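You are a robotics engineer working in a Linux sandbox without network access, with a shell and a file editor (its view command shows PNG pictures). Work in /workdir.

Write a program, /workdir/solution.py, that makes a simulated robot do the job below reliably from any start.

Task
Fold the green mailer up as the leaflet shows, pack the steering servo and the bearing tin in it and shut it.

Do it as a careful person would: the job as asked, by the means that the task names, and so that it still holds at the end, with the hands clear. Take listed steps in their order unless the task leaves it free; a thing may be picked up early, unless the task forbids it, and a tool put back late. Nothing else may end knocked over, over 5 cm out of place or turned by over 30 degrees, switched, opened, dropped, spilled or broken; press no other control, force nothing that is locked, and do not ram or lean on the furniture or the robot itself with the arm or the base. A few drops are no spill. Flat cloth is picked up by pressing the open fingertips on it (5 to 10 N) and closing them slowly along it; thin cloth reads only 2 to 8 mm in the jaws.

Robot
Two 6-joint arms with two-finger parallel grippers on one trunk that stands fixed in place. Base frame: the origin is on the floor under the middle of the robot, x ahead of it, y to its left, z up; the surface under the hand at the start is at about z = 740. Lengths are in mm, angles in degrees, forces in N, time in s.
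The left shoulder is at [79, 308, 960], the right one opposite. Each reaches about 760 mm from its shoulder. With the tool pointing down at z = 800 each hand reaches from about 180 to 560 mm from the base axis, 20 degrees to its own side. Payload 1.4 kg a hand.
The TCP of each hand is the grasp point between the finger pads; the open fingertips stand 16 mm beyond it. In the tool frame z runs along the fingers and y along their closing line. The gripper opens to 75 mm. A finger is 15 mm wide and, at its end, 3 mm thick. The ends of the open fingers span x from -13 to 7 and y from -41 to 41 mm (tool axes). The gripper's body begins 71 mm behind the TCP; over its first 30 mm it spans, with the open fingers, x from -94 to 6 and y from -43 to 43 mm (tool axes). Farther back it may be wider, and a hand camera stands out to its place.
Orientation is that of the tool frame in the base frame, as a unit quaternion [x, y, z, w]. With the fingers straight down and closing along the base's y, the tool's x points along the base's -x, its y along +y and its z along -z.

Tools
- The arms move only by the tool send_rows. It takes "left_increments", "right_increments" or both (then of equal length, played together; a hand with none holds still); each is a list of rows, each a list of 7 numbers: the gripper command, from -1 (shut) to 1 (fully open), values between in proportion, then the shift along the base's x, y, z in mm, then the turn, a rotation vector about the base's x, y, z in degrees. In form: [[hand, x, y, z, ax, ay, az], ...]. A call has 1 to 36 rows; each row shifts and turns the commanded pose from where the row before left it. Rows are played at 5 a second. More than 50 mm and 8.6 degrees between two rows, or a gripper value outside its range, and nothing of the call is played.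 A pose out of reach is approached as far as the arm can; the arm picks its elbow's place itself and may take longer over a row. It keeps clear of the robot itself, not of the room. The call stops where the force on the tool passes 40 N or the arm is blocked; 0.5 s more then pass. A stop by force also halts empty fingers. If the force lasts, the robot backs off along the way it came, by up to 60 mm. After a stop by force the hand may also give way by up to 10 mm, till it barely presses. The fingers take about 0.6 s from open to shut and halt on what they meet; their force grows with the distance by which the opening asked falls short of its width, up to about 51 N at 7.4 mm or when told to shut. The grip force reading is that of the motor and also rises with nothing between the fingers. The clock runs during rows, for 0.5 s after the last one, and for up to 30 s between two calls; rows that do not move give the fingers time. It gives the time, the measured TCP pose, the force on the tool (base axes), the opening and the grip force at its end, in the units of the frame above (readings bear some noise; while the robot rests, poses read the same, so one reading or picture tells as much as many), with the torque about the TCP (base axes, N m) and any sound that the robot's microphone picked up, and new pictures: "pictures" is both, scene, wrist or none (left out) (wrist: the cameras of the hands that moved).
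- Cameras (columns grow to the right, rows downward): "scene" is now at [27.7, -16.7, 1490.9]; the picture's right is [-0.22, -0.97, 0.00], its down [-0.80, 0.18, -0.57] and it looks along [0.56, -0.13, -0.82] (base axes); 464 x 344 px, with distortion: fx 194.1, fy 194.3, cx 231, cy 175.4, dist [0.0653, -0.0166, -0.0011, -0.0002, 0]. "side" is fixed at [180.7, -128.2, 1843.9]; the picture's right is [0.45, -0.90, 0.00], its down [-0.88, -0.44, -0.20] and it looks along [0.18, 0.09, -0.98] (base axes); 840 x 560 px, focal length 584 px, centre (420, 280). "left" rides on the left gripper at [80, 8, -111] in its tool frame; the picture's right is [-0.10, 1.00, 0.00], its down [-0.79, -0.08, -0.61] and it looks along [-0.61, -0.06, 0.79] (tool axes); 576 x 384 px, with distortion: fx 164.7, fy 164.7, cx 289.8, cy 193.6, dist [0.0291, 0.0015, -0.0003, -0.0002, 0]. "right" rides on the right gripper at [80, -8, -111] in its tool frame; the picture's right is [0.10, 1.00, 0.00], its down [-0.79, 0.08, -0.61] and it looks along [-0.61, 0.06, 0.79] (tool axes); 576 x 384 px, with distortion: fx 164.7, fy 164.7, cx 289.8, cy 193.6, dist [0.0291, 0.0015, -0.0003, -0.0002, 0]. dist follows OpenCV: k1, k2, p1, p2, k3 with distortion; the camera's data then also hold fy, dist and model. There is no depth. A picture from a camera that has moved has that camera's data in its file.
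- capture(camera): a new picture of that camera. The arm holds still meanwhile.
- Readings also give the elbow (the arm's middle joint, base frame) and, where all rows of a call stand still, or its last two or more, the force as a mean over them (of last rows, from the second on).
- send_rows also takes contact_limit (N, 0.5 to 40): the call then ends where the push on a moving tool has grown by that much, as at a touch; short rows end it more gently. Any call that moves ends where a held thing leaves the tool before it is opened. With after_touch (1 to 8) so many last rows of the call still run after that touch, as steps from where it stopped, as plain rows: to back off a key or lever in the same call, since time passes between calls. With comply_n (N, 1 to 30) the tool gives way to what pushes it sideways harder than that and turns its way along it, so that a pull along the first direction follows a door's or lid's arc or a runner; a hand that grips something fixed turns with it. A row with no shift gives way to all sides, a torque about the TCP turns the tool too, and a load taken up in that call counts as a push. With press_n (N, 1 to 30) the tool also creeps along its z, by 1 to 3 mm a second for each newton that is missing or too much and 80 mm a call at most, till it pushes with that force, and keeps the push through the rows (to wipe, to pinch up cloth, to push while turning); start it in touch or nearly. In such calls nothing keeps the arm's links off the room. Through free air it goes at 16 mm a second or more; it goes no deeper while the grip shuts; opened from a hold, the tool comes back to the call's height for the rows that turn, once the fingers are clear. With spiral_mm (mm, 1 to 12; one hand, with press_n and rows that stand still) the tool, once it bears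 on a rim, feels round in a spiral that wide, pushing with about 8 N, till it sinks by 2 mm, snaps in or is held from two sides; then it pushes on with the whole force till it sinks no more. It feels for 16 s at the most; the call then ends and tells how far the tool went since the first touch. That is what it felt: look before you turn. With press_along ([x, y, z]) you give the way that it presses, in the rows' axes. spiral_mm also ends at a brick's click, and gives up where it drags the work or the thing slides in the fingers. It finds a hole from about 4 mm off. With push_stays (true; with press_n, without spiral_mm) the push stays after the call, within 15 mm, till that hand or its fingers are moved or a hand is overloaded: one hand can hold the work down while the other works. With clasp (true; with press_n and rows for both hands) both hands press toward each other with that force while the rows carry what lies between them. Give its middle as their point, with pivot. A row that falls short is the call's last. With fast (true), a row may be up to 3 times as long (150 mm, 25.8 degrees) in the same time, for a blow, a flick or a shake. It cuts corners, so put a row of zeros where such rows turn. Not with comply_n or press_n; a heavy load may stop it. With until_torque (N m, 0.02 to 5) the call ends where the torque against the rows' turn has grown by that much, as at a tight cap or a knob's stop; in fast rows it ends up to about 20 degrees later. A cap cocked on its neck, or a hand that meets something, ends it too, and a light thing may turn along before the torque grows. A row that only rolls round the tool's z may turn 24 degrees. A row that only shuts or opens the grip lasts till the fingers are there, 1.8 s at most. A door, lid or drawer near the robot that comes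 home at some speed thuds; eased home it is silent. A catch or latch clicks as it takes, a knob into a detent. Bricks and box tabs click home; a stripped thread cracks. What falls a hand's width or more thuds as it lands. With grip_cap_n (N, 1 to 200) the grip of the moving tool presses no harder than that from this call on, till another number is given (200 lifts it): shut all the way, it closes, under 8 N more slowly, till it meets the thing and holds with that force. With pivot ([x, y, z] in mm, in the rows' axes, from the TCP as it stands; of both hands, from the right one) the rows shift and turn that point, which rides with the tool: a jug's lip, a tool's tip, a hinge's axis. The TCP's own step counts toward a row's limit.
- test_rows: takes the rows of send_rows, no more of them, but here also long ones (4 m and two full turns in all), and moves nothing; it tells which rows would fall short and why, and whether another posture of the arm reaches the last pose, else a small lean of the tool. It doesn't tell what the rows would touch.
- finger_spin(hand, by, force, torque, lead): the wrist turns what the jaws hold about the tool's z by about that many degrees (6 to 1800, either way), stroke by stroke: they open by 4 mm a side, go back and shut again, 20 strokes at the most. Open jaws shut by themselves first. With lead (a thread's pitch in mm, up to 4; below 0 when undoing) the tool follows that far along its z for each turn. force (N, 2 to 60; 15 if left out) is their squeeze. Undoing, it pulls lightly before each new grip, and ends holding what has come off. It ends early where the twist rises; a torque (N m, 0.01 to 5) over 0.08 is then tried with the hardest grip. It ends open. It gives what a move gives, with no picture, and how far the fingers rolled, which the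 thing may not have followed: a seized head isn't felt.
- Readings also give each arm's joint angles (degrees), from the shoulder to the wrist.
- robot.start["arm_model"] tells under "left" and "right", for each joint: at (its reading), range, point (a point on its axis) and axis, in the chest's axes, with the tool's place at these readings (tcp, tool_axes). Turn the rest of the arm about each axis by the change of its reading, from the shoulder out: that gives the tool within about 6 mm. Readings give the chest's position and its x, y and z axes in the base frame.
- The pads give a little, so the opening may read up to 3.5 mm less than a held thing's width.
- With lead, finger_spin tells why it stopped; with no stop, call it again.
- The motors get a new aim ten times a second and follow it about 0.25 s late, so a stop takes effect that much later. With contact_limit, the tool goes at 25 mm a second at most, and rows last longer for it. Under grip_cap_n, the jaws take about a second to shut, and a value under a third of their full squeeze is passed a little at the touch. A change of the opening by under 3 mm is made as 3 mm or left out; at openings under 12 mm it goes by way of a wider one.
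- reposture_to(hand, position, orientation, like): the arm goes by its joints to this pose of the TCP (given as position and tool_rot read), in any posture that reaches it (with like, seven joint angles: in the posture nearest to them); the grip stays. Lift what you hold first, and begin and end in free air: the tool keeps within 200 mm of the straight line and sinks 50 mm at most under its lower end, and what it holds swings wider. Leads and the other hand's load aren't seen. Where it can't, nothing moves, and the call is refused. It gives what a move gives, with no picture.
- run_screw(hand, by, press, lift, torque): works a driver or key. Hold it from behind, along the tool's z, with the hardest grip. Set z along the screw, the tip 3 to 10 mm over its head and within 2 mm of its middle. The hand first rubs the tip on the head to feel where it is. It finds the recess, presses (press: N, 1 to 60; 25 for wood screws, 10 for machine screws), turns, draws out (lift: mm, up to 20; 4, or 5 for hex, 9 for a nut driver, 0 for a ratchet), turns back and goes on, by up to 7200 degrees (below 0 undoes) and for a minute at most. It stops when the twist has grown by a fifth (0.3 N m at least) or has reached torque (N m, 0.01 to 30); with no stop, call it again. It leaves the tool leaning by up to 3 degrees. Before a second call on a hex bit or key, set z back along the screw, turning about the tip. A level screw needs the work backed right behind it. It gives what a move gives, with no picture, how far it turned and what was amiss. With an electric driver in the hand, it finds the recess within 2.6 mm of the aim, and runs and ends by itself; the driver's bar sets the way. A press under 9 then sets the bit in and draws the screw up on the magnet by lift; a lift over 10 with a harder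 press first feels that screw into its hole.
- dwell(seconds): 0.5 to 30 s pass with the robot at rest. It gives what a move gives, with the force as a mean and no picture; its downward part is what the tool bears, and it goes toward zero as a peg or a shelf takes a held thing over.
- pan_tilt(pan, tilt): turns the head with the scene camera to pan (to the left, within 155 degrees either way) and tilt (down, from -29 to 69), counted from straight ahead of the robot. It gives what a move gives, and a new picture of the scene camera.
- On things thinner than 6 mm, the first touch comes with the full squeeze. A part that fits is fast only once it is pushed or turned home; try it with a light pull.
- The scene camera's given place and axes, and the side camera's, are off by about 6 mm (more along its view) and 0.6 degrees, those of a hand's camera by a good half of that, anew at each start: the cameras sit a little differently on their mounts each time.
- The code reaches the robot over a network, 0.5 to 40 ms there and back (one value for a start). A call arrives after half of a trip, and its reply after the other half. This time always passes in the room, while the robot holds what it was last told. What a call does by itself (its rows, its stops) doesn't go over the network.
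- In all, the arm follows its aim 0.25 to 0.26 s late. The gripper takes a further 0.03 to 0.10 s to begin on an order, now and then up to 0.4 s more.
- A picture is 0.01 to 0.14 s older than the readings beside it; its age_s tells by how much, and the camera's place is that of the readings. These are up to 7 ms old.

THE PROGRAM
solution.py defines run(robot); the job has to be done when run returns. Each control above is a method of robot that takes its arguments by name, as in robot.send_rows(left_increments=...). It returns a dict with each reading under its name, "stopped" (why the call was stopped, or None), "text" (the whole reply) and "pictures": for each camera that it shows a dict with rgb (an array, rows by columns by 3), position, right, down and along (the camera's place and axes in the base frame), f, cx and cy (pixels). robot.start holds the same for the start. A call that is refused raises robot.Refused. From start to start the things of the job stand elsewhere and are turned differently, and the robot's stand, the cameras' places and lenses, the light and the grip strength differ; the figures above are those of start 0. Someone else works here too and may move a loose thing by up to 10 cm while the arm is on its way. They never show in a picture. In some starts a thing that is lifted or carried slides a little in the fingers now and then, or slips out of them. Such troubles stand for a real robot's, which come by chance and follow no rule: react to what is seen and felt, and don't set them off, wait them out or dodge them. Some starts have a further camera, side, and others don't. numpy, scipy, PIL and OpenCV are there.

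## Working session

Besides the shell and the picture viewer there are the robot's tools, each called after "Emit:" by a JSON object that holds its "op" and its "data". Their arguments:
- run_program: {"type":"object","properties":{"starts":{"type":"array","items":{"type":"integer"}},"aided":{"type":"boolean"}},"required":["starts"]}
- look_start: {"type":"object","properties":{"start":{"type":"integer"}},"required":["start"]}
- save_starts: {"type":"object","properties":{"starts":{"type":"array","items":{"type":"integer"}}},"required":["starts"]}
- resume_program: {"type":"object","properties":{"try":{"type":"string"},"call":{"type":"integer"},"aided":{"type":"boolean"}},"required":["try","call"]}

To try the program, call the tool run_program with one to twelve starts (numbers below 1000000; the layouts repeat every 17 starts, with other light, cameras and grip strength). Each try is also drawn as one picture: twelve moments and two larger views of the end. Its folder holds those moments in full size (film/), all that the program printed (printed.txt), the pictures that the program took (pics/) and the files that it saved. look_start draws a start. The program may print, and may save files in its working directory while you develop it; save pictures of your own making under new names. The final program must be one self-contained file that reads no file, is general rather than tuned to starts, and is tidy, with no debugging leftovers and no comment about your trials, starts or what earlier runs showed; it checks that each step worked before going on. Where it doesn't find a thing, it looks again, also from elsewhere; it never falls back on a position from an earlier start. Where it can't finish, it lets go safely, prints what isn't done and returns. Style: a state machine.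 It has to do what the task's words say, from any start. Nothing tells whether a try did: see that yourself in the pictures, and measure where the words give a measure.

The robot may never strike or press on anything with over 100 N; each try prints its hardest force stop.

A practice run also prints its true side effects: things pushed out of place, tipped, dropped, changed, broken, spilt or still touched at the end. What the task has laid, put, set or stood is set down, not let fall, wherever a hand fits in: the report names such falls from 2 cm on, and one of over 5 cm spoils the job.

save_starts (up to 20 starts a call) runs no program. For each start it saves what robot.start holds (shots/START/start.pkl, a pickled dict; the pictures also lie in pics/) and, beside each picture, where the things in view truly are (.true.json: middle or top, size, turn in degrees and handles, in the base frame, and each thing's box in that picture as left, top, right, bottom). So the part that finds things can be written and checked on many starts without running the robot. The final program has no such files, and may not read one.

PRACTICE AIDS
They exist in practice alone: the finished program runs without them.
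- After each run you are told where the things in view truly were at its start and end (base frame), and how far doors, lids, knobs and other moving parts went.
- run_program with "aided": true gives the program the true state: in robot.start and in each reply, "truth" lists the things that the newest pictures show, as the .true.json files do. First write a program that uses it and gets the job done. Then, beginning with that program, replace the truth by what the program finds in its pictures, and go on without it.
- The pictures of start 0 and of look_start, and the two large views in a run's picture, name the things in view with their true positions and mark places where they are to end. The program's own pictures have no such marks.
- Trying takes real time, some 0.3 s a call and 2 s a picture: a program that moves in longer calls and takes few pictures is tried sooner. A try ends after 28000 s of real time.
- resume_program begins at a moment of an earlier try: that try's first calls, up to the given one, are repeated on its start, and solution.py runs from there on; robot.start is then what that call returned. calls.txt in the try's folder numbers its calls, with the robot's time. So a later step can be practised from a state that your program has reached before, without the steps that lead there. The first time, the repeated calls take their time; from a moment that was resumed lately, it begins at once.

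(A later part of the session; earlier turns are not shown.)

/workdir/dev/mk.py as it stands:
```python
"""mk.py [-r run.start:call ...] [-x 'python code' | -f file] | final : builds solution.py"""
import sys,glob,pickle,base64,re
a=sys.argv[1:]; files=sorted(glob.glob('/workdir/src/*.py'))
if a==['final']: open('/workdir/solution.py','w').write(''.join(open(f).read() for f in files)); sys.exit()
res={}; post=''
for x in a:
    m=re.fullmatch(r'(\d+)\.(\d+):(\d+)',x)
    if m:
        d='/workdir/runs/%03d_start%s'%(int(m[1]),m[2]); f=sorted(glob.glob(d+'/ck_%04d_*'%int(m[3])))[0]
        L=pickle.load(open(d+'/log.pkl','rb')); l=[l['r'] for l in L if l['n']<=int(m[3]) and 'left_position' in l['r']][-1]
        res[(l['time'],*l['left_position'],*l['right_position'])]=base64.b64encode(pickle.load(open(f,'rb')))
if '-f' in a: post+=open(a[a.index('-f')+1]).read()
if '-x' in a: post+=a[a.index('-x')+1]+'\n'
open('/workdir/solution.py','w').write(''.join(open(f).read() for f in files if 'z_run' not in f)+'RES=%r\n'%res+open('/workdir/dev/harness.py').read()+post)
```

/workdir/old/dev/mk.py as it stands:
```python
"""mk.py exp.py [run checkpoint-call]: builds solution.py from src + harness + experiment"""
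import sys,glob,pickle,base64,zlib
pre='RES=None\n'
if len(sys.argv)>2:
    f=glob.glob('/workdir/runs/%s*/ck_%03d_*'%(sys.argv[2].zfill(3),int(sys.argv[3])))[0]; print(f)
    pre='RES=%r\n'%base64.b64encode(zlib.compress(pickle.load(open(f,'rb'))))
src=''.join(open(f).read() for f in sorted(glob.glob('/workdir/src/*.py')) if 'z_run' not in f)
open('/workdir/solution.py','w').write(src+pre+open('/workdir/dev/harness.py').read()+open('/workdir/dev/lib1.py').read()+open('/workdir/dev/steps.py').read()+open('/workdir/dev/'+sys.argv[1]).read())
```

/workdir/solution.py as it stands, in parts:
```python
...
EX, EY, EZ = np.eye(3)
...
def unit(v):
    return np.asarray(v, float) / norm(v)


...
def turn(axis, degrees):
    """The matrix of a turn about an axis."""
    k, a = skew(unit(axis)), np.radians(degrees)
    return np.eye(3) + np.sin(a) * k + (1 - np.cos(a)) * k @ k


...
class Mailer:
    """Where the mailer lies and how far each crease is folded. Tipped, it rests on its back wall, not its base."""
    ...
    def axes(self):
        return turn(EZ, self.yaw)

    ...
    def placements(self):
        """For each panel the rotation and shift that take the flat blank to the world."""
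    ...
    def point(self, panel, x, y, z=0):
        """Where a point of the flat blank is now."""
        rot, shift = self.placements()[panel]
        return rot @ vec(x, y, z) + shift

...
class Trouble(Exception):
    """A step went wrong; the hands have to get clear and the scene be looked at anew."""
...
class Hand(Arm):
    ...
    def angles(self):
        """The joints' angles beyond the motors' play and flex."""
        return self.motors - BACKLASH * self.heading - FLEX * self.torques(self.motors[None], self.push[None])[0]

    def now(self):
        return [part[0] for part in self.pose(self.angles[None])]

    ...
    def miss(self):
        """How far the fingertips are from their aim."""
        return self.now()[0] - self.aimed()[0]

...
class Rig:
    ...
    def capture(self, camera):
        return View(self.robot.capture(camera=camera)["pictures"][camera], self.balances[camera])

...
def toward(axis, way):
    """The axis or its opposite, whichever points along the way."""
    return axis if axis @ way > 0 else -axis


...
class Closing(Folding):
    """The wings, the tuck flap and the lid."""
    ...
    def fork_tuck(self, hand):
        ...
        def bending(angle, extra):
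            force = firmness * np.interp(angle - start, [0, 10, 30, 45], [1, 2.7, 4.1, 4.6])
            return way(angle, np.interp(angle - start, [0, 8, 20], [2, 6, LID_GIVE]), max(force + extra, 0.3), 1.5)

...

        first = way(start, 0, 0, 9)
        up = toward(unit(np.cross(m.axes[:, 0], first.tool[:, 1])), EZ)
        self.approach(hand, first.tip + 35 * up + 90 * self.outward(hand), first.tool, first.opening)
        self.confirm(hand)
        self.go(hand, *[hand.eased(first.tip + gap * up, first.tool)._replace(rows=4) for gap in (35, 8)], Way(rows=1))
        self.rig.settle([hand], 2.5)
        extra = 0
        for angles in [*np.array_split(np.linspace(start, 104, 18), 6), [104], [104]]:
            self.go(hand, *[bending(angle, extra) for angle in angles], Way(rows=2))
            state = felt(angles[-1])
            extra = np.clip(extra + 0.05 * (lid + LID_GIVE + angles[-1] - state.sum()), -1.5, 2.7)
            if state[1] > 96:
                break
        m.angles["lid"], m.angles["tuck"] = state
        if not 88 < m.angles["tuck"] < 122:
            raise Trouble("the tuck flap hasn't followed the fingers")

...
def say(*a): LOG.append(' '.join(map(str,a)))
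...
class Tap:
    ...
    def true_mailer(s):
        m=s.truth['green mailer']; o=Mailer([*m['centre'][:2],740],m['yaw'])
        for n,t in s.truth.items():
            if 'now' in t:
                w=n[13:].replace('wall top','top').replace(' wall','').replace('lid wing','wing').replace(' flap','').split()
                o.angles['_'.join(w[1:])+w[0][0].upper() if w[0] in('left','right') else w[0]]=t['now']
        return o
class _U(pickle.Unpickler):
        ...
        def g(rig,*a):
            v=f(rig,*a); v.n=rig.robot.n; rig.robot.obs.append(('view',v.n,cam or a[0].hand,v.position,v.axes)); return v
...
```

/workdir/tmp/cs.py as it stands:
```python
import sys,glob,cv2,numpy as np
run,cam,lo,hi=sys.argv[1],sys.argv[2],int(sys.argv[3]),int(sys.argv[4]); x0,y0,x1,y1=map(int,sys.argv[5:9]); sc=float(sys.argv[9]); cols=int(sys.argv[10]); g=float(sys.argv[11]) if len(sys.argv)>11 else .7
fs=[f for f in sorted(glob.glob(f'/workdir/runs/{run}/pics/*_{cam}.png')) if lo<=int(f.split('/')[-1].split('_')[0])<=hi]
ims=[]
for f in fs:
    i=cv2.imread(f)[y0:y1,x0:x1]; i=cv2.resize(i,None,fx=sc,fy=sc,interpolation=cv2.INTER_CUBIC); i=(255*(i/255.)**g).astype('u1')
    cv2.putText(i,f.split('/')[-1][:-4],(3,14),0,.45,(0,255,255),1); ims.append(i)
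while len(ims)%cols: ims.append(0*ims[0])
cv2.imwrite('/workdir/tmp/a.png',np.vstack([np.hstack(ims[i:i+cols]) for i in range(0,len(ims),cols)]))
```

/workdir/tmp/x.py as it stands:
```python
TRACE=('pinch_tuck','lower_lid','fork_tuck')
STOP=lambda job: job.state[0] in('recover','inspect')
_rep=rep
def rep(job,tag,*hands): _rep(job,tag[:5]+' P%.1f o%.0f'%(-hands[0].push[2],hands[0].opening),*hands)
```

Emit:
{"op": "resume_program", "data": {"try": "123_start5010", "call": 527, "aided": true}}

```text
start 5010: the program ran to its end; ended at 1214 s after 49 calls; force stops 0; side effects: none; picture: runs/124_start5010/film.png
truly, at the start (base frame, mm): green mailer middle [471.0, 0.0, 741.0], turned -78.0 degrees; steering servo middle [559.0, 279.0, 750.0], turned -104.0 degrees; green mailer inside top [475.0, 1.0, 743.0], turned -78.0 degrees; bearing tin middle [525.0, -394.0, 748.0], turned -75.0 degrees; green mailer right front ear middle [414.0, -126.0, 741.0], turned to -0.0 degrees (shut 90.0, open 0.0); green mailer front wall middle [390.0, -18.0, 741.0], turned to 0.0 degrees (shut 90.0, open 0.0); green mailer right outer wall middle [496.0, -118.0, 741.0], turned to -0.0 degrees (shut 90.0, open 0.0); green mailer right wall top middle [503.0, -150.0, 741.0], turned to 0.0 degrees (shut 90.0, open 0.0); green mailer right inner wall middle [510.0, -182.0, 741.0], turned to 0.0 degrees (shut 90.0, open 0.0); green mailer left front ear middle [367.0, 91.0, 741.0], turned to -0.0 degrees (shut 90.0, open 0.0); green mailer right back ear middle [575.0, -91.0, 741.0], turned to 0.0 degrees (shut 90.0, open 0.0); green mailer back wall middle [553.0, 18.0, 741.0], turned to -0.0 degrees (shut 90.0, open 0.0); green mailer left outer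 wall middle [446.0, 118.0, 741.0], turned to -0.0 degrees (shut 90.0, open 0.0); green mailer left inner wall middle [432.0, 181.0, 741.0], turned to 0.0 degrees (shut 90.0, open 0.0); green mailer left wall top middle [439.0, 150.0, 741.0], turned to 0.0 degrees (shut 90.0, open 0.0); green mailer left back ear middle [528.0, 126.0, 741.0], turned to 0.0 degrees (shut 90.0, open 0.0)
truly, at the end (base frame, mm): green mailer middle [384.0, 18.0, 741.0], turned -99.0 degrees; steering servo middle [395.0, 42.0, 753.0], turned 172.0 degrees; green mailer inside top [388.0, 17.0, 743.0], turned -99.0 degrees; bearing tin middle [383.0, -10.0, 751.0], turned -86.0 degrees; green mailer right wall top middle [369.0, -69.0, 801.0], turned to 80.3 degrees (shut 90.0, open 0.0); green mailer left wall top middle [398.0, 104.0, 801.0], turned to 84.2 degrees (shut 90.0, open 0.0); green mailer left front ear middle [368.0, 109.0, 770.0], turned to 89.5 degrees (shut 90.0, open 0.0); green mailer left outer wall middle [399.0, 107.0, 771.0], turned to 89.6 degrees (shut 90.0, open 0.0); green mailer left inner wall middle [398.0, 100.0, 772.0], turned to 95.0 degrees (shut 90.0, open 0.0); green mailer left lid wing middle [398.0, 94.0, 777.0], turned to 94.0 degrees (shut 90.0, open 0.0); green mailer right outer wall middle [369.0, -72.0, 771.0], turned to 89.6 degrees (shut 90.0, open 0.0); green mailer right lid wing middle [372.0, -59.0, 777.0], turned to 94.3 degrees (shut 90.0, open 0.0); green mailer right inner wall middle [370.0, -65.0, 773.0], turned to 98.9 degrees (shut 90.0, open 0.0); green mailer right back ear middle [399.0, -74.0, 769.0], turned to 89.5 degrees (shut 90.0, open 0.0); green mailer right front ear middle [339.0, -64.0, 770.0], turned to 89.5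 degrees (shut 90.0, open 0.0); green mailer left back ear middle [428.0, 99.0, 769.0], turned to 89.5 degrees (shut 90.0, open 0.0)
truly, parts that move: green mailer right front ear turns from 90 (shut) to 0 (open) degrees: -0 at the start, -18 to 143.6 on the way, 89.5 at the end; green mailer front wall turns from 90 (shut) to 0 (open) degrees: 0 at the start, 0 to 142.8 on the way, 89.3 at the end; green mailer right outer wall turns from 90 (shut) to 0 (open) degrees: -0 at the start, -0 to 90.4 on the way, 89.6 at the end; green mailer right wall top turns from 90 (shut) to 0 (open) degrees: 0 at the start, -0.1 to 86.5 on the way, 80.3 at the end; green mailer right inner wall turns from 90 (shut) to 0 (open) degrees: 0 at the start, 0 to 112.3 on the way, 98.9 at the end; green mailer left front ear turns from 90 (shut) to 0 (open) degrees: -0 at the start, -18 to 144.3 on the way, 89.5 at the end; green mailer right back ear turns from 90 (shut) to 0 (open) degrees: 0 at the start, -9.8 to 137.5 on the way, 89.5 at the end; green mailer back wall turns from 90 (shut) to 0 (open) degrees: -0 at the start, -0.1 to 91.3 on the way, 91.1 at the end
576 END inspect
```

```bash
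cd /workdir && cat runs/124_*/log.txt | cut -c1-200; ls runs/124_*/pics | grep png | tail -22 | tr '\n' ' '
```

```text
527 shut
      531 fork_ P-0.0 o30  R(44,28,203) e(0,1,-3) r(-0,0,-0) F(-0,6,1) w31 (388,3) -89 t0
      535 fork_ P2.3 o23  R(46,9,189) e(2,-2,0) r(-1,-0,-0) F(1,4,3) w23 lid=6 tuck=51 (388,3) -89 t0
      537 fork_ P3.4 o23  R(46,-0,180) e(2,-2,-0) r(-0,-0,-0) F(1,3,4) w23 lid=8 tuck=62 (388,3) -89 t0
      539 fork_ P4.2 o23  R(46,-3,173) e(2,-2,1) r(-0,0,-0) F(0,2,4) w23 tuck=70 (388,3) -89 t0
      541 fork_ P4.7 o23  R(46,-3,165) e(2,-1,1) r(0,0,0) F(1,2,5) w23 tuck=81 (388,3) -89 t0
      543 fork_ P4.9 o23  R(46,-0,155) e(2,1,-1) r(0,-0,0) F(3,-1,7) w24 tuck=98 (388,4) -89 t0
      545 fork_ P4.8 o23  R(45,-0,152) e(1,0,-1) r(0,-0,0) F(2,-1,7) w24 tuck=102 (388,4) -89 t0
      548 pinch P-0.0 o60  L(-27,36,174) e(2,1,7) r(1,-0,-0) F(0,4,2) w59 (388,4) -89 t0
      552 pinch P2.0 o60  L(-31,34,150) e(-2,2,-1) r(0,1,0) F(-0,-0,2) w59 (388,4) -89 t0
      555 pinch P3.9 o56  L(-31,30,142) e(-2,-1,-5) r(-1,1,0) F(0,0,5) w56 lid=11 tuck=111 (388,3) -89 t0
      557 pinch P3.4 o49  L(-31,30,140) e(-2,0,-3) r(-1,1,0) F(0,1,4) w50 tuck=116 (388,3) -89 t0
      559 pinch P3.2 o38  L(-31,29,134) e(-3,1,-5) r(-1,1,0) F(1,5,4) w37 back=91 lid=9 tuck=130 (388,3) -89 t0
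      561 lower P3.7 o39  L(-31,7,124) e(-2,4,-1) r(0,0,0) F(-1,4,3) w38 lid=24 (386,2) -88 t0
      563 lower P2.0 o40  L(-29,-14,103) e(0,3,6) r(1,-0,0) F(0,2,3) w39 lid=44 (384,2) -87 t0
      565 lower P2.0 o41  L(-28,-22,80) e(1,0,1) r(1,0,-0) F(-2,1,5) w39 lid=64 (384,2) -87 t0
      567 lower P3.5 o41  L(-28,-22,80) e(1,1,1) r(1,0,-0) F(-0,0,5) w40 (384,2) -87 t0
      569 lower P5.0 o41  L(-28,-22,79) e(1,0,1) r(1,0,-0) F(1,1,5) w40 lid=66 (384,2) -87 t0
      571 lower P6.5 o41  L(-29,-25,75) e(-0,-2,-4) r(0,1,-0) F(2,1,4) w40 lid=72 tuck=126 (383,4) -88 t0
576 END inspect
582_right.png 584_right.png 586_right.png 590_right.png 592_right.png 594_right.png 596_right.png 598_right.png 600_right.png 603_left.png 607_left.png 610_left.png 612_left.png 614_left.png 616_left.png 618_left.png 620_left.png 622_left.png 624_left.png 626_left.png 
```

```bash
cd /workdir && cat >> tmp/x.py <<'EOF'
def pinch_tuck(self,hand): raise Trouble('end')
Closing.pinch_tuck=pinch_tuck
EOF
python3 dev/mk.py 123.5010:527 -f tmp/x.py; sed -i 's/np.array_split(np.linspace(start, 104, 18), 6), \[104\], \[104\]/np.array_split(np.linspace(start, 104, 18), [3,6,9,12,15,16,17]), [107],[110],[113]/; s/if state\[1\] > 96:/if state[1] > 125:/' solution.py
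```

```text
(no output)
```

Emit:
{"op": "resume_program", "data": {"try": "123_start5010", "call": 527, "aided": true}}

```text
start 5010: the program ran to its end; ended at 1161 s after 22 calls; force stops 0; side effects: none; picture: runs/125_start5010/film.png
truly, at the start (base frame, mm): green mailer middle [471.0, 0.0, 741.0], turned -78.0 degrees; steering servo middle [559.0, 279.0, 750.0], turned -104.0 degrees; green mailer inside top [475.0, 1.0, 743.0], turned -78.0 degrees; bearing tin middle [525.0, -394.0, 748.0], turned -75.0 degrees; green mailer right front ear middle [414.0, -126.0, 741.0], turned to -0.0 degrees (shut 90.0, open 0.0); green mailer front wall middle [390.0, -18.0, 741.0], turned to 0.0 degrees (shut 90.0, open 0.0); green mailer right outer wall middle [496.0, -118.0, 741.0], turned to -0.0 degrees (shut 90.0, open 0.0); green mailer right wall top middle [503.0, -150.0, 741.0], turned to 0.0 degrees (shut 90.0, open 0.0); green mailer right inner wall middle [510.0, -182.0, 741.0], turned to 0.0 degrees (shut 90.0, open 0.0); green mailer left front ear middle [367.0, 91.0, 741.0], turned to -0.0 degrees (shut 90.0, open 0.0); green mailer right back ear middle [575.0, -91.0, 741.0], turned to 0.0 degrees (shut 90.0, open 0.0); green mailer back wall middle [553.0, 18.0, 741.0], turned to -0.0 degrees (shut 90.0, open 0.0); green mailer left outer wall middle [446.0, 118.0, 741.0], turned to -0.0 degrees (shut 90.0, open 0.0); green mailer left inner wall middle [432.0, 181.0, 741.0], turned to 0.0 degrees (shut 90.0, open 0.0); green mailer left wall top middle [439.0, 150.0, 741.0], turned to 0.0 degrees (shut 90.0, open 0.0); green mailer left back ear middle [528.0, 126.0, 741.0], turned to 0.0 degrees (shut 90.0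, open 0.0)
truly, at the end (base frame, mm): green mailer middle [396.0, 2.0, 741.0], turned -85.0 degrees; steering servo middle [398.0, 28.0, 753.0], turned -176.0 degrees; green mailer inside top [400.0, 2.0, 743.0], turned -85.0 degrees; bearing tin middle [397.0, -25.0, 751.0], turned -75.0 degrees; green mailer right lid wing middle [430.0, -74.0, 852.0], turned to 94.3 degrees (shut 90.0, open 0.0); green mailer right wall top middle [403.0, -86.0, 801.0], turned to 80.3 degrees (shut 90.0, open 0.0); green mailer right inner wall middle [403.0, -82.0, 773.0], turned to 98.9 degrees (shut 90.0, open 0.0); green mailer tuck flap middle [418.0, 4.0, 917.0], turned to 57.7 degrees (shut 90.0, open 0.0); green mailer right outer wall middle [404.0, -89.0, 771.0], turned to 89.6 degrees (shut 90.0, open 0.0); green mailer lid middle [445.0, 6.0, 853.0], turned to 4.3 degrees (shut 90.0, open 0.0); green mailer right back ear middle [433.0, -83.0, 769.0], turned to 89.5 degrees (shut 90.0, open 0.0); green mailer front wall middle [342.0, -3.0, 771.0], turned to 90.0 degrees (shut 90.0, open 0.0); green mailer back wall middle [450.0, 6.0, 771.0], turned to 90.3 degrees (shut 90.0, open 0.0); green mailer left lid wing middle [417.0, 82.0, 852.0], turned to 94.1 degrees (shut 90.0, open 0.0); green mailer left wall top middle [389.0, 89.0, 801.0], turned to 84.2 degrees (shut 90.0, open 0.0); green mailer left inner wall middle [389.0, 85.0, 772.0], turned to 95.1 degrees (shut 90.0, open 0.0)
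truly, parts that move: green mailer right front ear turns from 90 (shut) to 0 (open) degrees: -0 at the start, -0 to -0 on the way, -0 at the end; green mailer front wall turns from 90 (shut) to 0 (open) degrees: 0 at the start, 0 to 90 on the way, 90 at the end; green mailer right outer wall turns from 90 (shut) to 0 (open) degrees: -0 at the start, -0 to 89.6 on the way, 89.6 at the end; green mailer right wall top turns from 90 (shut) to 0 (open) degrees: 0 at the start, 0 to 80.3 on the way, 80.3 at the end; green mailer right inner wall turns from 90 (shut) to 0 (open) degrees: 0 at the start, 0 to 98.9 on the way, 98.9 at the end; green mailer left front ear turns from 90 (shut) to 0 (open) degrees: -0 at the start, -0 to 89.5 on the way, 89.5 at the end; green mailer right back ear turns from 90 (shut) to 0 (open) degrees: 0 at the start, 0 to 89.5 on the way, 89.5 at the end; green mailer back wall turns from 90 (shut) to 0 (open) degrees: -0 at the start, -0 to 90.7 on the way, 90.3 at the end
549 END recover
```

```bash
cd /workdir && cat runs/125_*/log.txt | cut -c1-200; python3 tmp/cs.py 125_start5010 right 594 700 210 90 390 270 2.4 3 0.6
```

```text
527 shut
      531 fork_ P-0.0 o30  R(45,29,202) e(1,1,-3) r(-0,0,-0) F(-0,6,1) w31 (388,3) -89 t0
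      535 fork_ P2.3 o23  R(45,8,189) e(1,-2,0) r(-0,-0,-0) F(1,4,3) w23 lid=6 tuck=50 (388,3) -89 t0
      537 fork_ P3.5 o23  R(45,-0,180) e(1,-2,0) r(-1,0,-0) F(0,3,4) w23 back=91 lid=8 tuck=60 (388,3) -89 t0
      539 fork_ P4.3 o23  R(45,-3,173) e(1,-2,1) r(-0,0,0) F(-1,3,4) w23 tuck=69 (388,3) -89 t0
      541 fork_ P4.9 o23  R(45,-3,165) e(1,-1,1) r(0,0,0) F(0,2,4) w23 tuck=80 (388,3) -89 t0
      543 fork_ P5.1 o23  R(45,-0,155) e(1,0,-1) r(0,0,0) F(2,-0,8) w24 tuck=97 (388,4) -89 t0
      545 fork_ P5.0 o23  R(45,-1,152) e(1,-0,-1) r(0,0,0) F(1,-1,7) w24 tuck=101 (388,4) -89 t0
      547 fork_ P4.9 o23  R(45,0,149) e(1,-1,-1) r(0,0,0) F(1,-0,6) w24 tuck=105 (388,4) -89 t0
      549 fork_ P4.8 o23  R(54,-10,119) e(10,-12,-28) r(-5,-3,-0) F(0,0,2) w23 lid=4 tuck=58 (396,2) -85 t0
  !! 549 shut: the tuck flap hasn't followed the fingers
549 END recover
```

View /workdir/tmp/a.png

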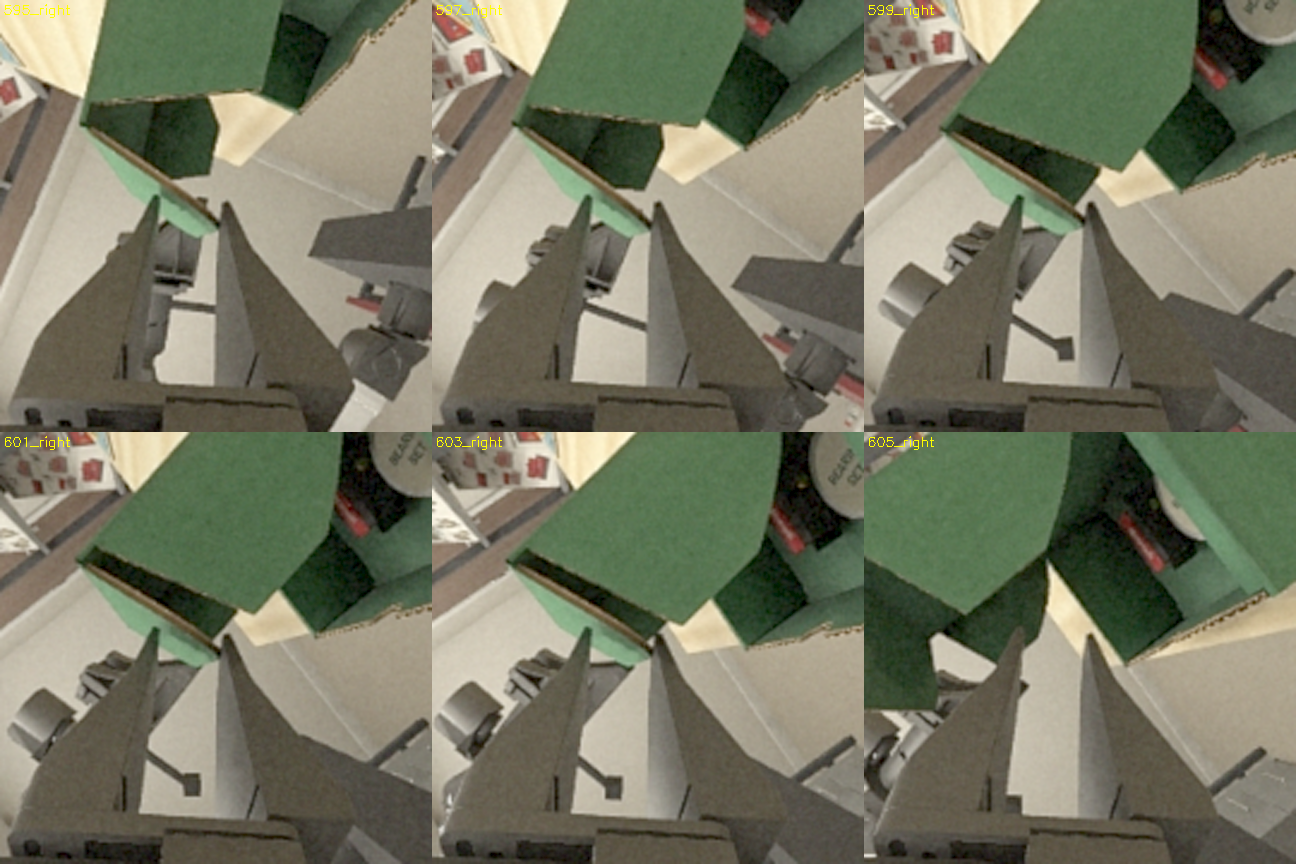

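```bash
cd /workdir && sed -i 's/max(force + extra, 0.3), 1.5)/max(force + extra, 0.3), 1.5 if angle < 78 else 5.5)/' solution.py && grep -n "else 5.5" solution.py
```

```text
1778:            return way(angle, np.interp(angle - start, [0, 8, 20], [2, 6, LID_GIVE]), max(force + extra, 0.3), 1.5 if angle < 78 else 5.5)
```

Emit:
{"op": "resume_program", "data": {"try": "123_start5010", "call": 527, "aided": true}}

```text
start 5010: the program ran to its end; ended at 1160 s after 20 calls; force stops 0; side effects: none; picture: runs/126_start5010/film.png
truly, at the start (base frame, mm): green mailer middle [471.0, 0.0, 741.0], turned -78.0 degrees; steering servo middle [559.0, 279.0, 750.0], turned -104.0 degrees; green mailer inside top [475.0, 1.0, 743.0], turned -78.0 degrees; bearing tin middle [525.0, -394.0, 748.0], turned -75.0 degrees; green mailer right front ear middle [414.0, -126.0, 741.0], turned to -0.0 degrees (shut 90.0, open 0.0); green mailer front wall middle [390.0, -18.0, 741.0], turned to 0.0 degrees (shut 90.0, open 0.0); green mailer right outer wall middle [496.0, -118.0, 741.0], turned to -0.0 degrees (shut 90.0, open 0.0); green mailer right wall top middle [503.0, -150.0, 741.0], turned to 0.0 degrees (shut 90.0, open 0.0); green mailer right inner wall middle [510.0, -182.0, 741.0], turned to 0.0 degrees (shut 90.0, open 0.0); green mailer left front ear middle [367.0, 91.0, 741.0], turned to -0.0 degrees (shut 90.0, open 0.0); green mailer right back ear middle [575.0, -91.0, 741.0], turned to 0.0 degrees (shut 90.0, open 0.0); green mailer back wall middle [553.0, 18.0, 741.0], turned to -0.0 degrees (shut 90.0, open 0.0); green mailer left outer wall middle [446.0, 118.0, 741.0], turned to -0.0 degrees (shut 90.0, open 0.0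); green mailer left inner wall middle [432.0, 181.0, 741.0], turned to 0.0 degrees (shut 90.0, open 0.0); green mailer left wall top middle [439.0, 150.0, 741.0], turned to 0.0 degrees (shut 90.0, open 0.0); green mailer left back ear middle [528.0, 126.0, 741.0], turned to 0.0 degrees (shut 90.0, open 0.0)
truly, at the end (base frame, mm): green mailer middle [393.0, 2.0, 741.0], turned -86.0 degrees; steering servo middle [396.0, 28.0, 753.0], turned -175.0 degrees; green mailer inside top [397.0, 3.0, 743.0], turned -86.0 degrees; bearing tin middle [396.0, -25.0, 751.0], turned -74.0 degrees; green mailer right lid wing middle [425.0, -74.0, 852.0], turned to 94.3 degrees (shut 90.0, open 0.0); green mailer right wall top middle [398.0, -85.0, 801.0], turned to 80.3 degrees (shut 90.0, open 0.0); green mailer tuck flap middle [415.0, 4.0, 918.0], turned to 54.9 degrees (shut 90.0, open 0.0); green mailer right inner wall middle [398.0, -81.0, 773.0], turned to 98.9 degrees (shut 90.0, open 0.0); green mailer lid middle [442.0, 5.0, 853.0], turned to 4.2 degrees (shut 90.0, open 0.0); green mailer right outer wall middle [398.0, -89.0, 771.0], turned to 89.6 degrees (shut 90.0, open 0.0); green mailer right back ear middle [428.0, -83.0, 769.0], turned to 89.5 degrees (shut 90.0, open 0.0); green mailer front wall middle [339.0, -1.0, 771.0], turned to 90.0 degrees (shut 90.0, open 0.0); green mailer back wall middle [446.0, 6.0, 771.0], turned to 90.5 degrees (shut 90.0, open 0.0); green mailer left lid wing middle [415.0, 82.0, 851.0], turned to 94.1 degrees (shut 90.0, open 0.0); green mailer left wall top middle [387.0, 90.0, 801.0], turned to 84.2 degrees (shut 90.0, open 0.0); green mailer left inner wall middle [387.0, 86.0, 772.0], turned to 95.1 degrees (shut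 90.0, open 0.0)
truly, parts that move: green mailer right front ear turns from 90 (shut) to 0 (open) degrees: -0 at the start, -0 to -0 on the way, -0 at the end; green mailer front wall turns from 90 (shut) to 0 (open) degrees: 0 at the start, 0 to 90 on the way, 90 at the end; green mailer right outer wall turns from 90 (shut) to 0 (open) degrees: -0 at the start, -0 to 89.6 on the way, 89.6 at the end; green mailer right wall top turns from 90 (shut) to 0 (open) degrees: 0 at the start, 0 to 80.3 on the way, 80.3 at the end; green mailer right inner wall turns from 90 (shut) to 0 (open) degrees: 0 at the start, 0 to 98.9 on the way, 98.9 at the end; green mailer left front ear turns from 90 (shut) to 0 (open) degrees: -0 at the start, -0 to 89.5 on the way, 89.5 at the end; green mailer right back ear turns from 90 (shut) to 0 (open) degrees: 0 at the start, 0 to 89.5 on the way, 89.5 at the end; green mailer back wall turns from 90 (shut) to 0 (open) degrees: -0 at the start, -0 to 90.7 on the way, 90.5 at the end
547 END recover
```

```bash
cd /workdir && cat runs/126_*/log.txt | cut -c1-200
```

```text
527 shut
      531 fork_ P-0.0 o30  R(45,28,202) e(1,1,-3) r(-0,0,-0) F(-0,7,1) w31 (388,3) -89 t0
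      535 fork_ P2.3 o23  R(45,8,189) e(1,-2,0) r(-1,0,-0) F(1,4,3) w23 lid=6 tuck=50 (388,3) -89 t0
      537 fork_ P3.5 o23  R(45,-1,180) e(1,-2,0) r(-1,0,-0) F(0,3,4) w23 back=91 lid=8 tuck=61 (388,3) -89 t0
      539 fork_ P4.3 o23  R(45,-3,173) e(1,-2,1) r(-0,0,0) F(-1,3,4) w23 tuck=68 (388,3) -89 t0
      541 fork_ P4.9 o27  R(45,-6,162) e(1,-3,-1) r(-0,-0,0) F(-0,2,4) w27 tuck=84 (388,3) -89 t0
      543 fork_ P4.9 o27  R(54,-14,128) e(10,-11,-26) r(-4,-3,-1) F(1,1,2) w27 lid=4 tuck=55 (393,2) -86 t0
      545 fork_ P3.1 o27  R(55,-12,128) e(11,-10,-24) r(-5,-3,-1) F(0,-0,3) w27 (393,2) -86 t0
      547 fork_ P3.1 o27  R(55,-10,124) e(11,-9,-25) r(-4,-3,-1) F(1,1,2) w27 (393,2) -86 t0
  !! 547 shut: the tuck flap hasn't followed the fingers
547 END recover
```

```bash
cd /workdir && cat >> tmp/x.py <<'EOF'
def rep(job,tag,*hands):
    h=hands[0]; tap=job.rig.robot; tap.capture(camera=h.hand); t=tap.true_mailer(); g=tap.gauge
    t=Mailer(g[0]+g[2]+turn(EZ,g[1])@(t.origin-g[2]),t.yaw+g[1],t.angles); R_,s=t.placements()['tuck']; tip,tool=h.now()
    back=toward(tool[:,1],-R_[:,1]); c=(tip+back*h.width/2+6*tool[:,0]-s)@R_
    pad=tip-back*h.width/2; edge=t.point('tuck',48,270.5,1.5); up=toward(unit(np.cross(t.axes[:,0],back)),EZ)
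    say(tap.n,'P%.1f'%-h.push[2],'w%.1f'%h.width,'corner x%.1f r%.1f depth%.1f'%(c[0],c[1]-217.5,c[2]),'edge gap %.1f up %.1f'%((edge-pad)@back,(edge-pad-6*tool[:,0])@up),'lag%.0f'%np.degrees(np.arccos(abs(back@R_[:,2]))),'lid%.1f tuck%.1f'%(t.angles['lid'],t.angles['tuck']),h.miss()@t.axes,tap.truth['green mailer']['tilt'])
EOF
python3 dev/mk.py 123.5010:527 -f tmp/x.py; sed -i 's/np.array_split(np.linspace(start, 104, 18), 6), \[104\], \[104\]/np.array_split(np.linspace(start, 104, 18), [3,6,9,12])[:4], *np.arange(82,105,2)[:,None]/; s/if state\[1\] > 96:/if state[1] > 125:/; s/max(force + extra, 0.3), 1.5)/max(force + extra, 0.3), 1.5 if angle < 78 else 5.5)/; s/extra + 0.05 \* (lid/extra + 0.05 * (angles[-1]<81) * (lid/' solution.py
```

```text
(no output)
```

Emit:
{"op": "resume_program", "data": {"try": "123_start5010", "call": 527, "aided": true}}

```text
start 5010: the program ran to its end; ended at 1169 s after 36 calls; force stops 0; side effects: none; picture: runs/127_start5010/film.png
truly, at the start (base frame, mm): green mailer middle [471.0, 0.0, 741.0], turned -78.0 degrees; steering servo middle [559.0, 279.0, 750.0], turned -104.0 degrees; green mailer inside top [475.0, 1.0, 743.0], turned -78.0 degrees; bearing tin middle [525.0, -394.0, 748.0], turned -75.0 degrees; green mailer right front ear middle [414.0, -126.0, 741.0], turned to -0.0 degrees (shut 90.0, open 0.0); green mailer front wall middle [390.0, -18.0, 741.0], turned to 0.0 degrees (shut 90.0, open 0.0); green mailer right outer wall middle [496.0, -118.0, 741.0], turned to -0.0 degrees (shut 90.0, open 0.0); green mailer right wall top middle [503.0, -150.0, 741.0], turned to 0.0 degrees (shut 90.0, open 0.0); green mailer right inner wall middle [510.0, -182.0, 741.0],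 turned to 0.0 degrees (shut 90.0, open 0.0); green mailer left front ear middle [367.0, 91.0, 741.0], turned to -0.0 degrees (shut 90.0, open 0.0); green mailer right back ear middle [575.0, -91.0, 741.0], turned to 0.0 degrees (shut 90.0, open 0.0); green mailer back wall middle [553.0, 18.0, 741.0], turned to -0.0 degrees (shut 90.0, open 0.0); green mailer left outer wall middle [446.0, 118.0, 741.0], turned to -0.0 degrees (shut 90.0, open 0.0); green mailer left inner wall middle [432.0, 181.0, 741.0], turned to 0.0 degrees (shut 90.0, open 0.0); green mailer left wall top middle [439.0, 150.0, 741.0], turned to 0.0 degrees (shut 90.0, open 0.0); green mailer left back ear middle [528.0, 126.0, 741.0], turned to 0.0 degrees (shut 90.0, open 0.0)
truly, at the end (base frame, mm): green mailer middle [391.0, 2.0, 741.0], turned -87.0 degrees; steering servo middle [395.0, 28.0, 753.0], turned -176.0 degrees; green mailer inside top [395.0, 3.0, 743.0], turned -87.0 degrees; bearing tin middle [396.0, -25.0, 751.0], turned -74.0 degrees; green mailer right lid wing middle [423.0, -74.0, 852.0], turned to 94.3 degrees (shut 90.0, open 0.0); green mailer right wall top middle [395.0, -85.0, 801.0], turned to 80.3 degrees (shut 90.0, open 0.0); green mailer tuck flap middle [414.0, 4.0, 915.0], turned to 62.3 degrees (shut 90.0, open 0.0); green mailer right inner wall middle [395.0, -81.0, 773.0], turned to 98.9 degrees (shut 90.0, open 0.0); green mailer right outer wall middle [395.0, -88.0, 771.0], turned to 89.6 degrees (shut 90.0, open 0.0); green mailer lid middle [441.0, 5.0, 853.0], turned to 3.4 degrees (shut 90.0, open 0.0); green mailer right back ear middle [425.0, -84.0, 770.0], turned to 89.5 degrees (shut 90.0, open 0.0); green mailer front wall middle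 [337.0, 0.0, 771.0], turned to 90.0 degrees (shut 90.0, open 0.0); green mailer back wall middle [444.0, 5.0, 771.0], turned to 90.3 degrees (shut 90.0, open 0.0); green mailer left lid wing middle [416.0, 82.0, 852.0], turned to 94.1 degrees (shut 90.0, open 0.0); green mailer left wall top middle [387.0, 90.0, 801.0], turned to 84.2 degrees (shut 90.0, open 0.0); green mailer left inner wall middle [387.0, 86.0, 772.0], turned to 95.1 degrees (shut 90.0, open 0.0)
truly, parts that move: green mailer right front ear turns from 90 (shut) to 0 (open) degrees: -0 at the start, -0 to -0 on the way, -0 at the end; green mailer front wall turns from 90 (shut) to 0 (open) degrees: 0 at the start, 0 to 90 on the way, 90 at the end; green mailer right outer wall turns from 90 (shut) to 0 (open) degrees: -0 at the start, -0 to 89.6 on the way, 89.6 at the end; green mailer right wall top turns from 90 (shut) to 0 (open) degrees: 0 at the start, 0 to 80.3 on the way, 80.3 at the end; green mailer right inner wall turns from 90 (shut) to 0 (open) degrees: 0 at the start, 0 to 98.9 on the way, 98.9 at the end; green mailer left front ear turns from 90 (shut) to 0 (open) degrees: -0 at the start, -0 to 89.5 on the way, 89.5 at the end; green mailer right back ear turns from 90 (shut) to 0 (open) degrees: 0 at the start, 0 to 89.5 on the way, 89.5 at the end; green mailer back wall turns from 90 (shut) to 0 (open) degrees: -0 at the start, -0 to 90.7 on the way, 90.3 at the end
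563 END recover
```

```bash
cd /workdir && cat runs/127_*/log.txt | cut -c1-200
```

```text
527 shut
531 P-0.0 w31.0 corner x47.1 r30.0 depth-3.1 edge gap 9.2 up 8.6 lag57 lid1.8 tuck34.3 [ 0.4  0.9 -2.8] 0
535 P2.3 w23.2 corner x48.7 r29.5 depth-1.2 edge gap 0.8 up 7.6 lag65 lid5.9 tuck50.1 [ 2.  -1.7  0.4] 0
537 P3.5 w23.2 corner x48.6 r29.0 depth-1.3 edge gap 0.3 up 7.7 lag65 lid8.5 tuck61.1 [ 2.  -2.3 -0.2] 0
539 P4.2 w23.2 corner x48.4 r28.9 depth-1.6 edge gap 0.5 up 8.8 lag61 lid8.6 tuck70.5 [ 1.9 -1.5  0.8] 0
541 P4.8 w27.3 corner x48.2 r27.9 depth-1.8 edge gap 3.2 up 7.8 lag65 lid8.9 tuck85.3 [ 1.7 -1.3 -0.9] 0
543 P4.7 w27.3 corner x48.4 r27.6 depth-2.0 edge gap 3.3 up 8.9 lag62 lid8.7 tuck85.2 [ 1.9 -0.6  0.4] 0
545 P4.7 w27.3 corner x49.1 r27.7 depth-2.0 edge gap 3.7 up 9.6 lag60 lid8.7 tuck85.3 [ 1.6 -0.7  1.3] 0
547 P4.7 w27.3 corner x49.3 r27.5 depth-1.8 edge gap 3.7 up 10.3 lag59 lid8.6 tuck86.5 [ 1.7 -0.3  1.6] 0
549 P4.7 w27.3 corner x49.0 r27.5 depth-2.0 edge gap 2.8 up 7.8 lag65 lid8.7 tuck94.2 [ 1.6 -0.2 -1.1] 0
551 P4.7 w27.3 corner x48.8 r27.3 depth-2.0 edge gap 2.2 up 6.5 lag68 lid8.9 tuck98.8 [ 1.3 -0.1 -2.3] 0
553 P4.7 w27.3 corner x49.2 r27.3 depth-2.0 edge gap 2.2 up 6.7 lag67 lid9.9 tuck99.3 [ 1.8 -1.9 -2.4] 0
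555 P4.7 w27.3 corner x49.2 r27.1 depth-1.9 edge gap 2.1 up 7.0 lag67 lid10.4 tuck100.5 [ 1.7 -2.5 -2.4] 0
557 P4.7 w27.3 corner x48.9 r27.2 depth-2.2 edge gap 1.8 up 5.8 lag69 lid10.1 tuck105.0 [ 1.4 -1.8 -3.1] 0
559 P4.7 w27.3 corner x49.1 r28.2 depth-2.1 edge gap 3.0 up 6.1 lag68 lid9.9 tuck105.4 [ 1.7 -2.5 -2.6] 0
561 P4.7 w27.3 corner x49.2 r28.0 depth-1.9 edge gap 2.9 up 6.4 lag68 lid10.4 tuck107.0 [ 1.8 -3.1 -3. ] 0
563 P4.7 w27.3 corner x54.6 r33.4 depth56.5 edge gap 73.6 up 35.6 lag18 lid3.4 tuck62.4 [  9.2 -12.6 -26.4] 0
  !! 563 shut: the tuck flap hasn't followed the fingers
563 END recover
```

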